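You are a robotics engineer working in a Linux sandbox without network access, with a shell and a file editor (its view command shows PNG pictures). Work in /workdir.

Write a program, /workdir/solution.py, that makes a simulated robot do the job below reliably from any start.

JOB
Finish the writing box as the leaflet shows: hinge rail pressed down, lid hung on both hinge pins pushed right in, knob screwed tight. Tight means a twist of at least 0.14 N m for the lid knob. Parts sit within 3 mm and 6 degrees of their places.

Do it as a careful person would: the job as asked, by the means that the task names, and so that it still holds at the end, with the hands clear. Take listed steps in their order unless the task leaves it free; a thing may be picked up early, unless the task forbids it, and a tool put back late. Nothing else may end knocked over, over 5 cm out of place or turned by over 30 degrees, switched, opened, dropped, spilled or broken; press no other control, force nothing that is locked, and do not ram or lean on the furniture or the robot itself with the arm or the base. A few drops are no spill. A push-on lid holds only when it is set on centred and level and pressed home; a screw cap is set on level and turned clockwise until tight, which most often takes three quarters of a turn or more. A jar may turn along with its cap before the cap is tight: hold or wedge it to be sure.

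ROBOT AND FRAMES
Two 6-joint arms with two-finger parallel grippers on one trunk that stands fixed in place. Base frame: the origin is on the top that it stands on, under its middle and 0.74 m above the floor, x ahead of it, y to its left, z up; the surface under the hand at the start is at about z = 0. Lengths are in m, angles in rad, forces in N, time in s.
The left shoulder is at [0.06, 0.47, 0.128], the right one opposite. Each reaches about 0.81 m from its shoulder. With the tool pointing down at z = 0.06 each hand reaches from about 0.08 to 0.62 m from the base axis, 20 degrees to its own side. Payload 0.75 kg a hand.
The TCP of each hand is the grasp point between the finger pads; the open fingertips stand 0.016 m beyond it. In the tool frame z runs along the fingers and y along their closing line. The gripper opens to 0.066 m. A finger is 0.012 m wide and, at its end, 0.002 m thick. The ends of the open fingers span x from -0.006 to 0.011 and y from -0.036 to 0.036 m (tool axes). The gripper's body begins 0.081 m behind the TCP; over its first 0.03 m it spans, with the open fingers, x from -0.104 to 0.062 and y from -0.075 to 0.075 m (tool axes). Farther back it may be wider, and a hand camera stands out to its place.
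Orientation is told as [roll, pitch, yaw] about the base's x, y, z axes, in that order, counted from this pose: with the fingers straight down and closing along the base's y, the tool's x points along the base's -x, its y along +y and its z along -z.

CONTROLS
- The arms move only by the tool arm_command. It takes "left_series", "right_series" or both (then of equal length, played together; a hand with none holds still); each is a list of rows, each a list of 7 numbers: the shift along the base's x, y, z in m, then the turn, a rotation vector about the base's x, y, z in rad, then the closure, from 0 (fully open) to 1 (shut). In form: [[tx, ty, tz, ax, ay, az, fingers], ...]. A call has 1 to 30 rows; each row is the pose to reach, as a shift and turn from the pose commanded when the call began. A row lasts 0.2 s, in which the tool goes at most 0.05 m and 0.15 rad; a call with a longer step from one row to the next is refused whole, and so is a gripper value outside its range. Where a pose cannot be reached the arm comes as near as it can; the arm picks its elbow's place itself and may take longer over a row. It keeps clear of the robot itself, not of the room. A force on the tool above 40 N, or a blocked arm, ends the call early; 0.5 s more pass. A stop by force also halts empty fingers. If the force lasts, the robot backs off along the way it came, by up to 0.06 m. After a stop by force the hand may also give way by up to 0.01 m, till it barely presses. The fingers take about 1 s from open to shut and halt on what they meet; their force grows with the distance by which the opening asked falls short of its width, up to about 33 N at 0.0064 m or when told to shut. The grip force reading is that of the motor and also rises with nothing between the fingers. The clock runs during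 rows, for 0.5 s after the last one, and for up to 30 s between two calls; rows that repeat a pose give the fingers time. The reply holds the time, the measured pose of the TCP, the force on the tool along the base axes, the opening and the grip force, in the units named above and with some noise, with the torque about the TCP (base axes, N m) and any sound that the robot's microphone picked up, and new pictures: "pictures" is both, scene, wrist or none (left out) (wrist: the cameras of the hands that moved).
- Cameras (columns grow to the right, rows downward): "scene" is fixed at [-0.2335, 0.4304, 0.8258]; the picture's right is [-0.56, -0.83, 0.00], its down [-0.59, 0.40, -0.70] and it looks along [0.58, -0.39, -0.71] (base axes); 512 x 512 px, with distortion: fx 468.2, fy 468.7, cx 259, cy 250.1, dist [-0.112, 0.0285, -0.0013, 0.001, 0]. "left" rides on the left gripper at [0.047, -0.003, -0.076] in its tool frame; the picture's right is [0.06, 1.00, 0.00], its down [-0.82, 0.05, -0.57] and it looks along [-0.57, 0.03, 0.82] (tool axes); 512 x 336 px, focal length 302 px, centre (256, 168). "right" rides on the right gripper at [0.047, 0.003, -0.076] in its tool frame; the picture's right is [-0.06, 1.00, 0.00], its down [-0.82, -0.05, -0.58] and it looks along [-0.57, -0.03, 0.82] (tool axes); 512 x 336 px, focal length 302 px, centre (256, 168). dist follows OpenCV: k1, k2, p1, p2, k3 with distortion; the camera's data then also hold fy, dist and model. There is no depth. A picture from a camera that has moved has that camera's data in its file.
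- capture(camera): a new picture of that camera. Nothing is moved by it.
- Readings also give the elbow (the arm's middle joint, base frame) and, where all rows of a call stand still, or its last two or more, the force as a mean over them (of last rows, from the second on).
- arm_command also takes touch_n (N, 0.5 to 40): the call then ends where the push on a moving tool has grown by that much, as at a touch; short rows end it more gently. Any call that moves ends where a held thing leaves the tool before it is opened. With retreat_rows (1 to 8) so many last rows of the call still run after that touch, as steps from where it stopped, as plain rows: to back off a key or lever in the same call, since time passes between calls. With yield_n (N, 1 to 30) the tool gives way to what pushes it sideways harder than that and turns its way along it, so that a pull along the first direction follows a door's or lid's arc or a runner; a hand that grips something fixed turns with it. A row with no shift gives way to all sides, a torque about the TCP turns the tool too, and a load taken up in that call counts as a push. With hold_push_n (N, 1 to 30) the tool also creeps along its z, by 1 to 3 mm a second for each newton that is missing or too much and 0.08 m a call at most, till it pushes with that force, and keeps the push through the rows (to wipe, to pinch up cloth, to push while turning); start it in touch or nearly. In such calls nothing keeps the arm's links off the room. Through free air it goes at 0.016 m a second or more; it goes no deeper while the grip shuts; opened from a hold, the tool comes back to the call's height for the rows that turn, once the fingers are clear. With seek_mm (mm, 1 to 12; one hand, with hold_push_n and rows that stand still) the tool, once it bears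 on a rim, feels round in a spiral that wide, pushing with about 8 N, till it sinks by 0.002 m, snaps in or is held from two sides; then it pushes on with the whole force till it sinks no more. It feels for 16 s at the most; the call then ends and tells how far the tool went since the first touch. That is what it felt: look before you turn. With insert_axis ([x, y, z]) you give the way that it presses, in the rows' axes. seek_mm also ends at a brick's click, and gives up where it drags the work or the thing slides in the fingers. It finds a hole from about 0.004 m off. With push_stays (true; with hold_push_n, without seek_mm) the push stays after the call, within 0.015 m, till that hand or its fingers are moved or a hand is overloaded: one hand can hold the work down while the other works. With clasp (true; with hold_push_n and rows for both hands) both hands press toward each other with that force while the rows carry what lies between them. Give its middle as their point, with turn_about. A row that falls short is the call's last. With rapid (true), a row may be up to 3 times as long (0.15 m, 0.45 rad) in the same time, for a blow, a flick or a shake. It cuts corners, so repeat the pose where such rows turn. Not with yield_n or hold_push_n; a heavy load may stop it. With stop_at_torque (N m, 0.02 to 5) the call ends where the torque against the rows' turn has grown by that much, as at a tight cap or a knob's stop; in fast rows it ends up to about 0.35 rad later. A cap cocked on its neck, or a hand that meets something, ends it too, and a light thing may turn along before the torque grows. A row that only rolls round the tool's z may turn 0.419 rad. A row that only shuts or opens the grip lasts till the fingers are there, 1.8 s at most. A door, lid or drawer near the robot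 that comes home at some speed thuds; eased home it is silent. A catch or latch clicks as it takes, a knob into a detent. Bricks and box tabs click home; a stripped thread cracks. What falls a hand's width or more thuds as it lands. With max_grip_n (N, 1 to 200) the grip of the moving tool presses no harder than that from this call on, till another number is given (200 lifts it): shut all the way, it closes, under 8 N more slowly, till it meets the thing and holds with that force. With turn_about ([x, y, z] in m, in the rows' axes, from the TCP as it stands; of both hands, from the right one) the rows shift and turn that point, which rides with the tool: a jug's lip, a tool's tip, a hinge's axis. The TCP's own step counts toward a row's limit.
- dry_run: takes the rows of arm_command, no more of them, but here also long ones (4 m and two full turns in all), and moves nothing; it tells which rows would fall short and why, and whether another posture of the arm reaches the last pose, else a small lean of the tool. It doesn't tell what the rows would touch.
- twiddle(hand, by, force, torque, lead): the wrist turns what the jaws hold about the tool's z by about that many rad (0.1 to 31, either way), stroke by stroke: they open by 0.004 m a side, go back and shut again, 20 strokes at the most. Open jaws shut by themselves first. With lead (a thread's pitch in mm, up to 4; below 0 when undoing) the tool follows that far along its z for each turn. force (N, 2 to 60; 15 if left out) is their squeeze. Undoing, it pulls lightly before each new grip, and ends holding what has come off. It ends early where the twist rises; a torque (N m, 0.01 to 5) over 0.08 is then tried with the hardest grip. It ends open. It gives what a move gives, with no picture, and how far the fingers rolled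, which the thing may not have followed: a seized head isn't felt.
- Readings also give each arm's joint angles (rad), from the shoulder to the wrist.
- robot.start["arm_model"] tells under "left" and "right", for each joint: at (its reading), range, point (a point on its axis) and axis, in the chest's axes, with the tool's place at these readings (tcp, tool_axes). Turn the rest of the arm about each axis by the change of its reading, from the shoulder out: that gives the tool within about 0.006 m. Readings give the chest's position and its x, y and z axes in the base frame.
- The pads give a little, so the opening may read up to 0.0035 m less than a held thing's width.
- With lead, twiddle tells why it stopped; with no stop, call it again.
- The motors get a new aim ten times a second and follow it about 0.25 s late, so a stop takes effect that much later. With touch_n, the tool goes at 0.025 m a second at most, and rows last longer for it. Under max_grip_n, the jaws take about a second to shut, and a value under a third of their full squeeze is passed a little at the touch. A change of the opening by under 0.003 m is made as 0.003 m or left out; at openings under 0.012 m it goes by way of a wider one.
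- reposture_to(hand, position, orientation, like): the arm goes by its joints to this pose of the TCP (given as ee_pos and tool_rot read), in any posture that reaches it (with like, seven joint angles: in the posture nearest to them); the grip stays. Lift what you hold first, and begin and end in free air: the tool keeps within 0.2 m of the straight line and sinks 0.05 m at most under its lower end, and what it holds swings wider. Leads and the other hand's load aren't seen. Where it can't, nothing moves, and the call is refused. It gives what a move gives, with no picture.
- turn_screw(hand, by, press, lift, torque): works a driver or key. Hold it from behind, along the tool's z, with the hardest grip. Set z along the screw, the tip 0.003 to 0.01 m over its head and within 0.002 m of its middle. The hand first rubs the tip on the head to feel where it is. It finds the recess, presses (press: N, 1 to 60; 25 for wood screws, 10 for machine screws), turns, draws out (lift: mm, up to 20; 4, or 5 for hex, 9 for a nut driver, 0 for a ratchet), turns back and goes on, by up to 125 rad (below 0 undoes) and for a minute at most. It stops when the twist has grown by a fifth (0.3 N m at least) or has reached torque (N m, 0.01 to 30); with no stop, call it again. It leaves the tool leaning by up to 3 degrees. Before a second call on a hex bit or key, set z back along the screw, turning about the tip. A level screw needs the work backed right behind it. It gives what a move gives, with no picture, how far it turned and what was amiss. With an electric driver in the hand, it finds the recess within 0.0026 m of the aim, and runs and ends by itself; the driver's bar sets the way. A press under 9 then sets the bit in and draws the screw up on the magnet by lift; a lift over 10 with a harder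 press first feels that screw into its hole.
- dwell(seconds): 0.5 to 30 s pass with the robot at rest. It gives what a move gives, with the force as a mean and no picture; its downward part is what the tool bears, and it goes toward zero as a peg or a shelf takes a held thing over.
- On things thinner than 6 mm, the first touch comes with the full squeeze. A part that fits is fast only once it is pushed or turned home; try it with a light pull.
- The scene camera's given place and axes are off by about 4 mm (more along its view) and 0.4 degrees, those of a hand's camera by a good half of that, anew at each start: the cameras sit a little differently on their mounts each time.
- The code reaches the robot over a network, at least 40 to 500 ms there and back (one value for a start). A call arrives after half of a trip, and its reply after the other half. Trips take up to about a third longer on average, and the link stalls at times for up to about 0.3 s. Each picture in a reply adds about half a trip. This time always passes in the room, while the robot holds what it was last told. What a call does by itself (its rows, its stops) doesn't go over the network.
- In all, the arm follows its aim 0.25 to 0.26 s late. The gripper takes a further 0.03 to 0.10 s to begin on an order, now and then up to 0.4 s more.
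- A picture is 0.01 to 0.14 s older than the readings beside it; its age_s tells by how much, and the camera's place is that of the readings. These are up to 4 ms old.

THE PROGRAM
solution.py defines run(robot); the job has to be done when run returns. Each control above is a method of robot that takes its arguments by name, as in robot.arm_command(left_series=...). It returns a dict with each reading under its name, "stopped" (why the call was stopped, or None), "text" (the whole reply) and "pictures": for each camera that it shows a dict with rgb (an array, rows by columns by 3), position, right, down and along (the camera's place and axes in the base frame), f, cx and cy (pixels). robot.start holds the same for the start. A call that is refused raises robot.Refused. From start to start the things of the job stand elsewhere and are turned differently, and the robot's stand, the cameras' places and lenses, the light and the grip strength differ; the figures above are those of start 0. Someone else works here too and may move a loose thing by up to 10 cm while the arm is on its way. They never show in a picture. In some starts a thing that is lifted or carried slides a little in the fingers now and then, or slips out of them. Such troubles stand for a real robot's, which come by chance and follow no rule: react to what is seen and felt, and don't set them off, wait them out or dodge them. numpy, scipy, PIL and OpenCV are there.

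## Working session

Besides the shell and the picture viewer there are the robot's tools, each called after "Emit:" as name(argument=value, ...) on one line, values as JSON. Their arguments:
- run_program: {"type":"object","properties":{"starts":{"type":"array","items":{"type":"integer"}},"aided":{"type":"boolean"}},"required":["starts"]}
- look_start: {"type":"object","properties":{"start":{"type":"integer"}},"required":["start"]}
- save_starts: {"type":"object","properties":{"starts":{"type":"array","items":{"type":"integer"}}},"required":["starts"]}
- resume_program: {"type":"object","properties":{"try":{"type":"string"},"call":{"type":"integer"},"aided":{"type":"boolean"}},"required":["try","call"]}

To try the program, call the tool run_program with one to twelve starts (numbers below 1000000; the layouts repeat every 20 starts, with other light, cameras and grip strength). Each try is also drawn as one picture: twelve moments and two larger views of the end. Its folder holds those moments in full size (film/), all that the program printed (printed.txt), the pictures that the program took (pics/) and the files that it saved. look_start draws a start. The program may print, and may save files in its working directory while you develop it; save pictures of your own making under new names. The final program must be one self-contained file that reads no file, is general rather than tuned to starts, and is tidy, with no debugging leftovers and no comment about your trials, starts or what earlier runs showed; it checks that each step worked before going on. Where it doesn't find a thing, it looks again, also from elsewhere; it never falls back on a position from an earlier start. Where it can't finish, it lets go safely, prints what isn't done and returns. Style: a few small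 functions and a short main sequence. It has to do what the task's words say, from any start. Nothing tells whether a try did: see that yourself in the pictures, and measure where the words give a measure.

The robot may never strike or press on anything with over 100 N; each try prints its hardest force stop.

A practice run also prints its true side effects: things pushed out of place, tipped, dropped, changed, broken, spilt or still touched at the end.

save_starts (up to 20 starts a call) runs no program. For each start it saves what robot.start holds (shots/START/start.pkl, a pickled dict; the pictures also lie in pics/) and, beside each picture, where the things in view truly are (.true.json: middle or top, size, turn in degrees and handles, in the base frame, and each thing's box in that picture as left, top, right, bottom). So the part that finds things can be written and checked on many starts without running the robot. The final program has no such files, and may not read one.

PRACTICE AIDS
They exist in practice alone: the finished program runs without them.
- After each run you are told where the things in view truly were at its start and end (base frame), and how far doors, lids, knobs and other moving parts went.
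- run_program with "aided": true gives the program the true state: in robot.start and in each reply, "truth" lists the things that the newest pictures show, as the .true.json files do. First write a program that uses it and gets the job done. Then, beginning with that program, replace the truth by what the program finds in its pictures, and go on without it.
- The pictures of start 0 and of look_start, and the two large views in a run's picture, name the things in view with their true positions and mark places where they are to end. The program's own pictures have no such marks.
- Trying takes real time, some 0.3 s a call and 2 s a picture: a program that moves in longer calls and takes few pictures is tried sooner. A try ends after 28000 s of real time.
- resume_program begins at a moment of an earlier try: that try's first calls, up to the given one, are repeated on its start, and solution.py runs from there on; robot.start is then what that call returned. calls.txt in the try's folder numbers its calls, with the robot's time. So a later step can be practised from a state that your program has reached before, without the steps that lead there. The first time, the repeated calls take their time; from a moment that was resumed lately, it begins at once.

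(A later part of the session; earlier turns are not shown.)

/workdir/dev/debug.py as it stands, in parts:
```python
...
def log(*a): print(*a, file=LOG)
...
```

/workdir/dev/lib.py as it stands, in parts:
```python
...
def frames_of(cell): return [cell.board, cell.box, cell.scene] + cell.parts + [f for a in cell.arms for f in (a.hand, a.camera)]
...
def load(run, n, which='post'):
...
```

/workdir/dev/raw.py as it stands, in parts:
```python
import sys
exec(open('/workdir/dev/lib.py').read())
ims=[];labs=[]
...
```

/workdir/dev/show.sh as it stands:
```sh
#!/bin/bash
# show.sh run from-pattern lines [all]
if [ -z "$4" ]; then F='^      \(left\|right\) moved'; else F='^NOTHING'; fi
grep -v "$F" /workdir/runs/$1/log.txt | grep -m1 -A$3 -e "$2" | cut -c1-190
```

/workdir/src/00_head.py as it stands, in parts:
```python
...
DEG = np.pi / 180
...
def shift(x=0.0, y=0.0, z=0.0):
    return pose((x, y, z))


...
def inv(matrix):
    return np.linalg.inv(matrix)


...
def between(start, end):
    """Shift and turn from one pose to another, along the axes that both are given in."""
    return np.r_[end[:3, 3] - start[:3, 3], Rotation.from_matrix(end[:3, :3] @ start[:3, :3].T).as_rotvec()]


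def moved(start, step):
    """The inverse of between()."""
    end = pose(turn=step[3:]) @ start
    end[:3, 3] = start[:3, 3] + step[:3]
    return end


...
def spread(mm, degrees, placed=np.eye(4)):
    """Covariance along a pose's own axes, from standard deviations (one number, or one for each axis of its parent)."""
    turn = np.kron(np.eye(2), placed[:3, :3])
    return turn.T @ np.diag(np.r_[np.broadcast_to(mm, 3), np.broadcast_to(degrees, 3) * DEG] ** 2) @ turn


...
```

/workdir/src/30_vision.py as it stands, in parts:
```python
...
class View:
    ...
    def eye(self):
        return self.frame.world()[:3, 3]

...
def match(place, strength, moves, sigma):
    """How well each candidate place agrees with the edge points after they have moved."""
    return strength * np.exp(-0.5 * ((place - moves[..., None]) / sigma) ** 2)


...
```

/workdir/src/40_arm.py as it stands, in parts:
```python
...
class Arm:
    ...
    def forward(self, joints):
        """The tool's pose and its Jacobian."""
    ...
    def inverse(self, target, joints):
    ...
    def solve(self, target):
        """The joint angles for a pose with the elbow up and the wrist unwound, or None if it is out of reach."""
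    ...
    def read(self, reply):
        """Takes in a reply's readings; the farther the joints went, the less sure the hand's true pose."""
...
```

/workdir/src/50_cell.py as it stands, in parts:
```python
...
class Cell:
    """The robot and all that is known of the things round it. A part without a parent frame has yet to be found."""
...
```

View /tmp/a.png

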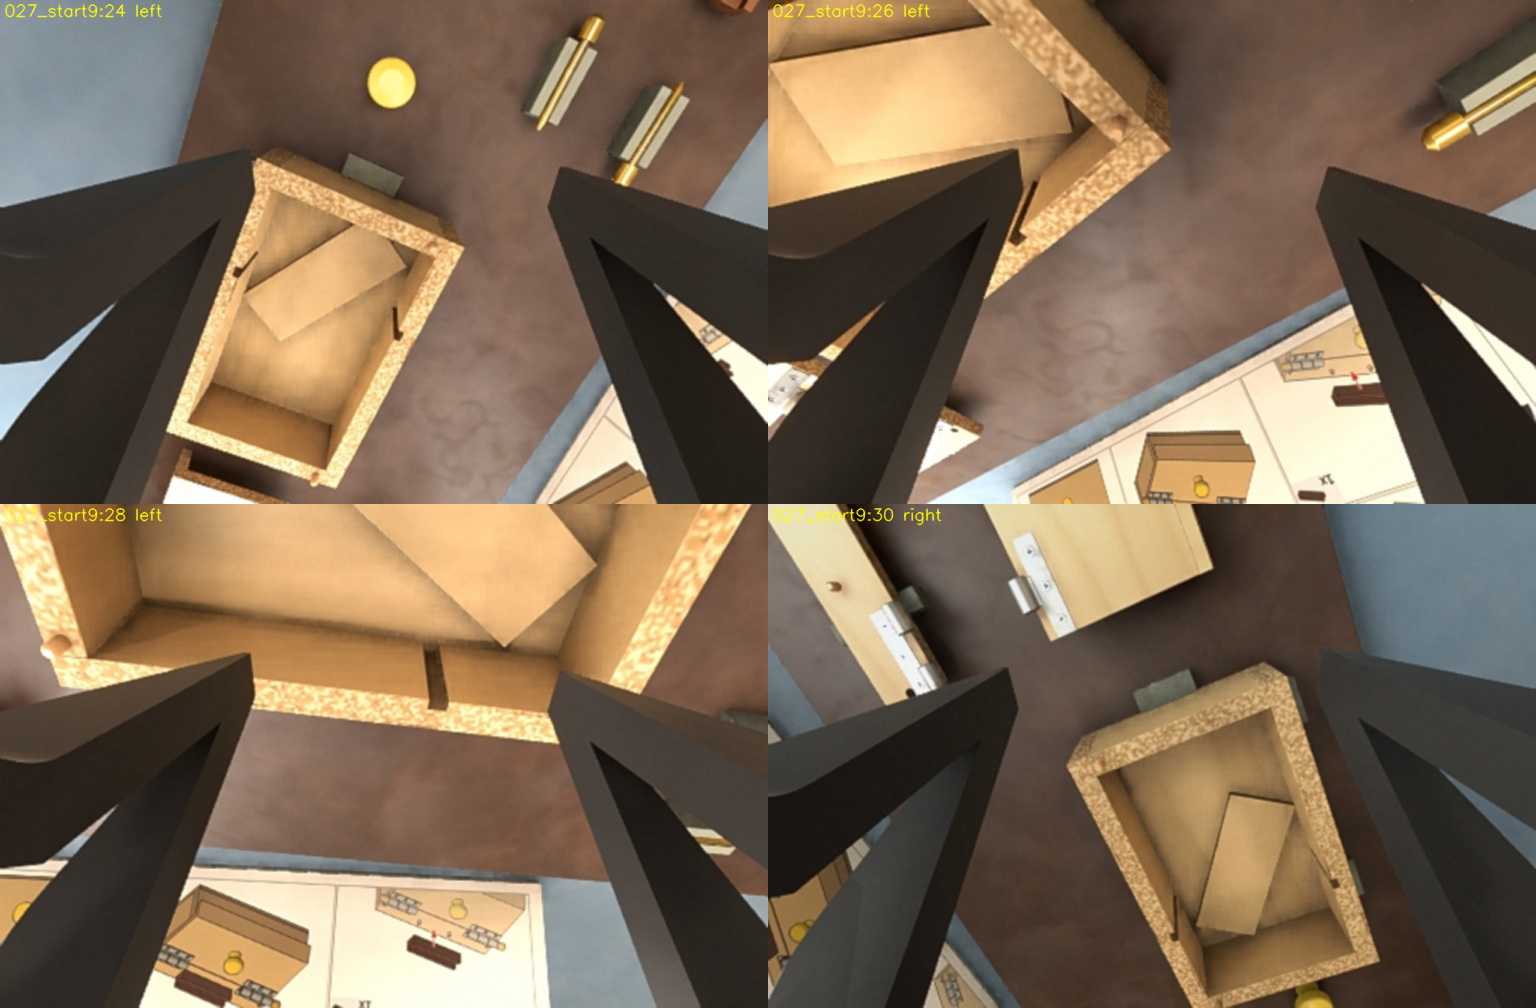

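```bash
cd /workdir && cat > dev/t30.py <<'E'
exec(open('/workdir/dev/lib.py').read())
import re
data={}
for r in ('026_start6','027_start0','027_start5','027_start9','027_start18','027_start19'):
    class F: start=pickle.load(open(f'/workdir/shots/{r.split("start")[1]}/start.pkl','rb'))
    cell=Cell(F); rows={'left':[], 'right':[]}; bias={'left':np.zeros(6),'right':np.zeros(6)}
    for f in sorted(glob.glob(f'/workdir/runs/{r}/L*.pkl')):
        d=pickle.load(open(f,'rb'))
        for side in d['arms']:
            arm=getattr(cell,side); k=frames_of(cell).index(arm.hand)
            pr,po=d['prior']['frames'][k][0],d['post']['frames'][k][0]
            out=pr[:3,3]-200*pr[:3,2]-arm.pivots[0]
            seed=np.array([-np.arctan2(out[1],out[0]),0.2,1.4,0,1.54,0]); seed[5]=between(arm.forward(seed)[0],pr)[5]
            j=arm.inverse(pr,seed); j[5]=(j[5]+np.pi)%(2*np.pi)-np.pi
            q=j-bias[side]; bias[side]=arm.inverse(po,j)-q
            rows[side].append((q,po,int(f[-7:-4])))
    for side in rows: data[r,side]=(getattr(cell,side),rows[side][2:])
pickle.dump({k:v[1] for k,v in data.items()},open('/tmp/kin.pkl','wb'))
def report(name,errs):
    e=np.array(errs); p=np.linalg.norm(e[:,:3],axis=1); a=np.linalg.norm(e[:,3:],axis=1)/DEG
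    print(name.ljust(34),len(e),'mm',np.percentile(p,[50,90,99,100]),'deg',np.percentile(a,[50,90,99,100]))
def single(sb,so):
    errs=[]
    for (r,side),(arm,rows) in data.items():
        for (q0,p0,_),(q1,p1,_) in zip(rows,rows[1:]):
            if np.linalg.norm(q1-q0)<0.3: continue
            pl,J=arm.forward(q0); B=np.diag(np.array(sb)*DEG)**2
            b=B@J.T@np.linalg.solve(J@B@J.T+so,between(pl,p0)); res=between(arm.forward(q0+b)[0],p0)
            errs.append(between(moved(arm.forward(q1+b)[0],res),p1))
    return errs
report('exact',single([2]*6,spread(0.001,0.0001)))
for sb in ([1,1,1,3,3,3],[0.5,0.5,0.5,3,3,3],[2]*6):
  for so in ((4,0.3),(8,0.3),(8,0.1)): report(f'{sb} {so}',single(sb,spread(*so)))
def kf(sb,so,noise):
    errs=[]
    for (r,side),(arm,rows) in data.items():
        x=np.zeros(9); P=np.diag(np.r_[np.array(sb)*DEG,[so]*3])**2; last=None
        for q,p,_ in rows:
            pl,J=arm.forward(q+x[:6]); pl=shift(*x[6:])@pl
            far=1 if last is None else np.linalg.norm(q-last)
            if last is not None and far>0.3: errs.append(between(moved(pl,res*fade),p))
            H=np.c_[J,np.eye(6)[:,:3]]; R=spread(*noise)/max(min(far,1),0.02)
            K=P@H.T@inv(H@P@H.T+R); x=x+K@between(pl,p); P=P-K@H@P; last=q
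            res=between(shift(*x[6:])@arm.forward(q+x[:6])[0],p)
    return errs
for fade in (0,0.5,1):
  for noise in ((2,0.3),(3,0.2)): report(f'kf {fade} {noise}',kf([1,1,1,3,3,3],5,noise))
E
python3 dev/t30.py
```

```text
exact                              400 mm [ 5.1   9.73 26.19 31.78] deg [0.4  1.02 2.38 2.8 ]
[1, 1, 1, 3, 3, 3] (4, 0.3)        400 mm [ 3.25  6.4  10.77 26.84] deg [0.35 0.88 2.18 2.79]
[1, 1, 1, 3, 3, 3] (8, 0.3)        400 mm [ 2.79  8.94 21.04 31.75] deg [0.36 1.18 2.46 2.78]
[1, 1, 1, 3, 3, 3] (8, 0.1)        400 mm [ 2.78  8.93 21.12 31.65] deg [0.36 1.15 2.46 2.78]
[0.5, 0.5, 0.5, 3, 3, 3] (4, 0.3)  400 mm [ 2.79  8.44 19.46 29.97] deg [0.36 1.12 2.47 2.78]
[0.5, 0.5, 0.5, 3, 3, 3] (8, 0.3)  400 mm [ 2.27  9.75 26.52 31.34] deg [0.36 1.39 2.77 3.16]
[0.5, 0.5, 0.5, 3, 3, 3] (8, 0.1)  400 mm [ 2.27  9.76 26.77 31.32] deg [0.36 1.33 2.76 3.11]
[2, 2, 2, 2, 2, 2] (4, 0.3)        400 mm [ 3.96  7.41 11.97 28.71] deg [0.35 0.94 2.27 2.79]
[2, 2, 2, 2, 2, 2] (8, 0.3)        400 mm [ 3.65  8.02 17.77 39.61] deg [0.35 1.18 2.47 3.  ]
[2, 2, 2, 2, 2, 2] (8, 0.1)        400 mm [ 3.64  8.   17.8  39.6 ] deg [0.36 1.11 2.37 2.99]
kf 0 (2, 0.3)                      400 mm [1.02 2.59 6.38 7.79] deg [0.22 0.43 1.78 2.63]
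kf 0 (3, 0.2)                      400 mm [ 1.12  2.74  6.48 10.92] deg [0.21 0.44 1.77 2.62]
kf 0.5 (2, 0.3)                    400 mm [1.17 2.79 6.26 8.95] deg [0.24 0.54 1.75 2.71]
kf 0.5 (3, 0.2)                    400 mm [ 1.31  2.91  6.44 12.18] deg [0.24 0.54 1.75 2.71]
kf 1 (2, 0.3)                      400 mm [ 1.43  3.22  6.93 10.16] deg [0.29 0.69 2.14 2.84]
kf 1 (3, 0.2)                      400 mm [ 1.57  3.33  7.14 13.5 ] deg [0.29 0.7  2.14 2.84]
```

```bash
cd /workdir && python3 - <<'E'
import re,glob,numpy as np
for r in sorted(glob.glob('runs/02[67]_*')):
    sh=[]
    for l in open(r+'/log.txt'):
        if re.match(r'\s+(left|right) moved',l):
            c=[(int(a),int(b)) for n,a,b in re.findall(r'(board|box|rail|lid|partition|rest|knob|pin):(\d+)/(\d+)',l)]
            f,s=np.sum(c,0) if c else (0,0); sh.append((f/max(s,1),s))
    sh=np.array(sh); print(r,len(sh),np.sort(sh[:,0])[:8].round(2),np.sort(sh[:,1])[:4])
E
grep -A3 "look 4[789] \|look 5[01] " runs/027_start0/log.txt | grep moved | cut -c1-200; dev/show.sh 027_start19 "=== fit_lid" 22 | cut -c1-170; grep -B12 -m1 "left the tool" runs/015_start1/log.txt | cut -c1-150; wc -l runs/015_start1/calls.txt
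```

```text
runs/026_start6 167 [0.7  0.71 0.75 0.75 0.77 0.77 0.78 0.78] [386. 401. 403. 406.]
runs/026_start7 23 [0.71 0.72 0.72 0.81 0.83 0.83 0.83 0.87] [584. 756. 779. 789.]
runs/027_start0 150 [0.2  0.7  0.74 0.75 0.76 0.77 0.77 0.77] [ 97. 328. 332. 343.]
runs/027_start18 169 [0.74 0.74 0.74 0.76 0.76 0.78 0.79 0.81] [ 92. 247. 263. 315.]
runs/027_start19 120 [0.59 0.61 0.65 0.73 0.74 0.75 0.75 0.76] [232. 302. 354. 364.]
runs/027_start2 164 [0.19 0.19 0.19 0.19 0.19 0.19 0.2  0.2 ] [322. 329. 335. 337.]
runs/027_start5 186 [0.73 0.74 0.74 0.75 0.75 0.75 0.75 0.76] [246. 345. 349. 388.]
runs/027_start9 65 [0.74 0.76 0.79 0.8  0.84 0.84 0.85 0.86] [560. 595. 641. 672.]
      left moved [-0.33 -0.04 -0.99 -0.12 -0.03 -0.05] board:276/332 box:263/289 hinge rail:205/239 lid:168/216 left pin:34/35
      right moved [ 0.1   0.03  0.1  -0.02  0.04 -0.02] board:273/296 hinge rail:217/230 lid:280/319 left pin:14/17 right pin:5/10 knob:19/23 pen rest:39/45
      left pin moved [-0.79  0.2  -0.33 -0.15  0.    0.1 ] at [-21.41 106.36  79.15   0.39  -0.15   0.1 ] est-true [0.4 0.2 0.2] yaw 12.0 tilt 91
      left moved [-0.06 -0.06  0.18  0.04  0.    0.09] board:243/288 box:257/270 hinge rail:200/234 lid:149/183 left pin:30/30
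      left pin moved [-0.07  0.25  0.04 -0.04  0.    0.12] at [-21.47 106.61  79.19   0.35  -0.14   0.22] est-true [0.3 0.3 0.2] yaw 12.0 tilt 91
      left moved [-0.05  0.24  0.15 -0.1   0.   -0.07] board:241/286 box:244/257 hinge rail:197/239 lid:150/180 left pin:16/32
      right moved [ 0.06 -0.1   0.12 -0.04  0.02  0.03] board:269/299 hinge rail:218/233 lid:283/316 left pin:11/18 right pin:6/10 knob:19/23 pen rest:53/61
      left pin moved [ 0.17 -0.86 -0.06  0.12 -0.   -0.19] at [-21.3  105.75  79.13   0.47  -0.15   0.03] est-true [ 0.5 10.6  0.2] yaw 0.0 tilt 90
      left moved [ 0.19 -0.36 -0.22  0.06 -0.03  0.08] board:238/288 box:250/268 hinge rail:194/230 lid:151/185 left pin:12/30
      left pin moved [ 0.    0.41 -0.02  0.01  0.    0.04] at [-21.3  106.16  79.11   0.48  -0.15   0.07] est-true [ 0.5 10.9  0.1] yaw 0.0 tilt 90
      left moved [-0.22  0.    0.   -0.05  0.05 -0.09] board:237/288 box:257/271 hinge rail:193/237 lid:156/188 left pin:14/31
      right moved [-0.02  0.08  0.03  0.07  0.07  0.04] board:267/296 hinge rail:220/232 lid:278/315 left pin:10/16 right pin:6/10 knob:19/23 pen rest:48/55
      left pin moved [-0.14 -0.77 -0.39  0.1   0.    0.01] at [-21.43 105.39  78.72   0.59  -0.14   0.08] est-true [ 0.4 10.2 -0.3] yaw 0.0 tilt 90
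========= fit_lid lid clock 234.6
choose_grasp right lid
  choose_grasp -> [0]
take right lid
  look 31 call 156 t 1.0 box [ 0.22 -0.05  0.1 ]
      lid moved [ 8.92 -4.31  1.83  1.13  0.18  0.77] at [ -68.46 -281.74   32.11   -2.1    -2.43 -176.51] est-true [-3.6 11.9 -4.9] yaw 93.0 tilt 3
  look 32 call 159 t 0.7 box [ 0.22 -0.05  0.1 ]
      lid moved [-2.44 -0.83  2.42 -0.28  0.45 -0.23] at [ -66.02 -280.7    34.44   -1.42   -1.98 -176.75] est-true [-1.2 12.8 -2.2] yaw 93.0 tilt 3
TROUBLE call 162 the fingers missed the lid
search lid
  look 33 call 170 t 0.9 box [0.31 0.31 0.17]
  recognise 34 lid right q 0.35 [  30.5  -261.24   36.07  178.68    4.42    9.71] est-true [ 3.7 27.5 -6.9] yaw 93.0 tilt 3
  look 35 call 172 t 0.9 box [0.12 0.26 0.08]
  recognise 36 lid right q 0.35 [ -55.08 -268.69   22.04   -3.17    8.36  177.  ] est-true [  8.   20.3 -12.2] yaw 93.0 tilt 3
  look 37 call 174 t 0.9 box [0.23 0.6  0.2 ]
  recognise 38 lid right q 0.61 [ -63.37 -293.27   37.97   -5.38    0.21 -176.83] est-true [-0.2  0.2 -0.7] yaw 93.0 tilt 3
choose_grasp right lid
  choose_grasp -> [0]
take right lid
  look 39 call 177 t 0.8 box [0.23 0.6  0.2 ]
      lid moved [-0.06 -0.05  0.18  0.3   0.29  0.12] at [ -64.55 -293.59   38.16   -4.91   -0.25 -176.92] est-true [-0.2  0.3 -0.3] yaw 93.0 tilt 3
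  look 40 call 180 t 0.7 box [0.23 0.6  0.2 ]
      lid moved [-0.13 -0.04  0.15 -0.02  0.    0.03] at [ -64.42 -293.55   38.3    -4.9    -0.22 -176.88] est-true [-0.   0.4 -0.1] yaw 93.0 tilt 3
look 23 call 113 t 0.9
    left moved [ 0.93  0.62  0.   -0.1   0.18 -0.16] sd [0.08 0.14 0.11 0.04 0.02 0.02] board:260/297 box:338/386 partition:46/54 hinge rail:245/267 l
look 24 call 116 t 0.9
    right moved [ 3.08 -2.48 -2.13  0.1  -0.39 -0.04] sd [0.08 0.14 0.09 0.04 0.03 0.02] board:294/339 box:127/151 partition:33/36 hinge rail:200/222 
    lid moved [-0.71 -0.29  0.2   0.08  0.32 -0.22] sd [0.12 0.13 0.2  0.13 0.17 0.09] at [  -1.71 -250.29   35.5     0.08    0.32   -0.22]
look 25 call 118 t 0.8
    right moved [-0.4   0.57  0.3  -0.03  0.06  0.06] sd [0.12 0.23 0.15 0.06 0.05 0.06] board:167/196 box:158/179 partition:22/25 hinge rail:150/164 
    lid moved [-0.15  0.53 -0.15 -0.04 -0.13  0.07] sd [0.18 0.13 0.17 0.09 0.13 0.09] at [  -1.86 -249.76   35.35    0.05    0.19   -0.16]
at grasp hand [ -51.15 -248.86   62.22    6.5   -10.73   59.55] F [-0.7  0.2 -0.4] open 23.8
gripped hand [ -51.14 -248.75   62.32    6.54  -10.78   59.66] F [-0.66 -0.19 -0.12] open 3.6
in hand [-0.16  0.7   0.49  0.13  0.03  0.08]
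lifted hand [ -51.05 -249.19  141.38    6.35  -10.66   59.36] F [-0.5 -0.3 -2. ] open 3.6
   STOP call 124 stopped in row 6 (right hand): the held thing left the tool; the commanded pose is now the measured one
124 runs/015_start1/calls.txt
```

```bash
cd /workdir && cat > dev/shares.py <<'E'
import re,glob,sys,numpy as np
rows={}
for r in sorted(glob.glob('/workdir/runs/'+sys.argv[1])):
    if r.endswith('027_start2'): continue
    cur=[];ctx=''
    for l in open(r+'/log.txt'):
        if not l.startswith(' '): ctx=l.split()[0]
        if l.startswith('  look'): cur=[]; n=l.split()[1]
        elif re.match(r'\s+(left|right) moved',l): cur.append(l)
        else:
            m=re.match(r'\s+(.*) moved .*est-true \[(.*?)\]',l)
            if m:
                c=[tuple(map(int,x)) for k in cur for x in re.findall(m[1]+r':(\d+)/(\d+)',k)]
                f,s=np.sum(c,0) if c else (0,0); e=np.linalg.norm(np.array(m[2].split(),float))
                rows.setdefault(m[1].split()[-1],[]).append((f/max(s,1),f,e,r[-11:]+':'+n,ctx))
for k,v in rows.items():
    v.sort(); print(k,len(v),'good:',[(round(a,2),int(b),d,e) for a,b,c,d,e in v if c<3][:5]); print('     bad:',[(round(a,2),int(b),round(c),d,e) for a,b,c,d,e in v if c>=3][-4:])
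E
python3 dev/shares.py '02[67]_*' | sed 's/np.float64//g'
```

```text
partition 46 good: [((0.66), 169, '027_start18:18', 'align'), ((0.67), 178, '027_start19:20', 'align'), ((0.67), 158, '/027_start5:16', 'align'), ((0.67), 166, '/027_start5:17', 'align'), ((0.68), 163, '/027_start5:19', 'align')]
     bad: []
rail 34 good: [((0.84), 449, '/027_start0:25', 'watch'), ((0.84), 465, '/027_start0:26', 'align'), ((0.85), 489, '027_start19:27', 'watch'), ((0.85), 463, '/027_start0:27', 'feed'), ((0.86), 471, '027_start19:28', 'align')]
     bad: []
lid 67 good: [((0.79), 332, '027_start18:30', 'watch'), ((0.8), 237, '027_start18:49', 'feed'), ((0.84), 276, '/026_start6:35', 'feed'), ((0.84), 282, '027_start19:39', 'take'), ((0.85), 296, '/027_start0:40', 'feed')]
     bad: [((0.04), 13, 66, '/027_start0:30', 'take'), ((0.46), 130, 13, '027_start19:31', 'take'), ((0.49), 176, 13, '027_start19:32', 'take')]
pin 107 good: [((0.77), 17, '/026_start6:48', 'feed'), ((0.78), 32, '027_start19:52', 'take'), ((0.79), 23, '/026_start6:50', 'take'), ((0.83), 57, '027_start19:53', 'take'), ((0.86), 91, '/026_start6:53', 'align')]
     bad: [((0.54), 28, 12, '/027_start5:65', 'drive_pin'), ((0.54), 27, 11, '/027_start0:49', 'drive_pin'), ((0.55), 29, 12, '/027_start0:55', 'drive_pin'), ((0.58), 32, 12, '027_start18:60', 'drive_pin')]
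knob 20 good: [((0.77), 105, '027_start19:66', 'align'), ((0.77), 102, '027_start19:67', 'feed'), ((0.78), 103, '027_start19:65', 'watch'), ((0.83), 112, '/026_start6:67', 'feed'), ((0.84), 115, '/026_start6:65', 'watch')]
     bad: []
rest 37 good: [((0.74), 241, '027_start19:79', 'align'), ((0.75), 241, '027_start19:78', 'align'), ((0.76), 246, '027_start19:77', 'align'), ((0.79), 231, '027_start19:80', 'feed'), ((0.79), 294, '/026_start6:97', 'align')]
     bad: []
```

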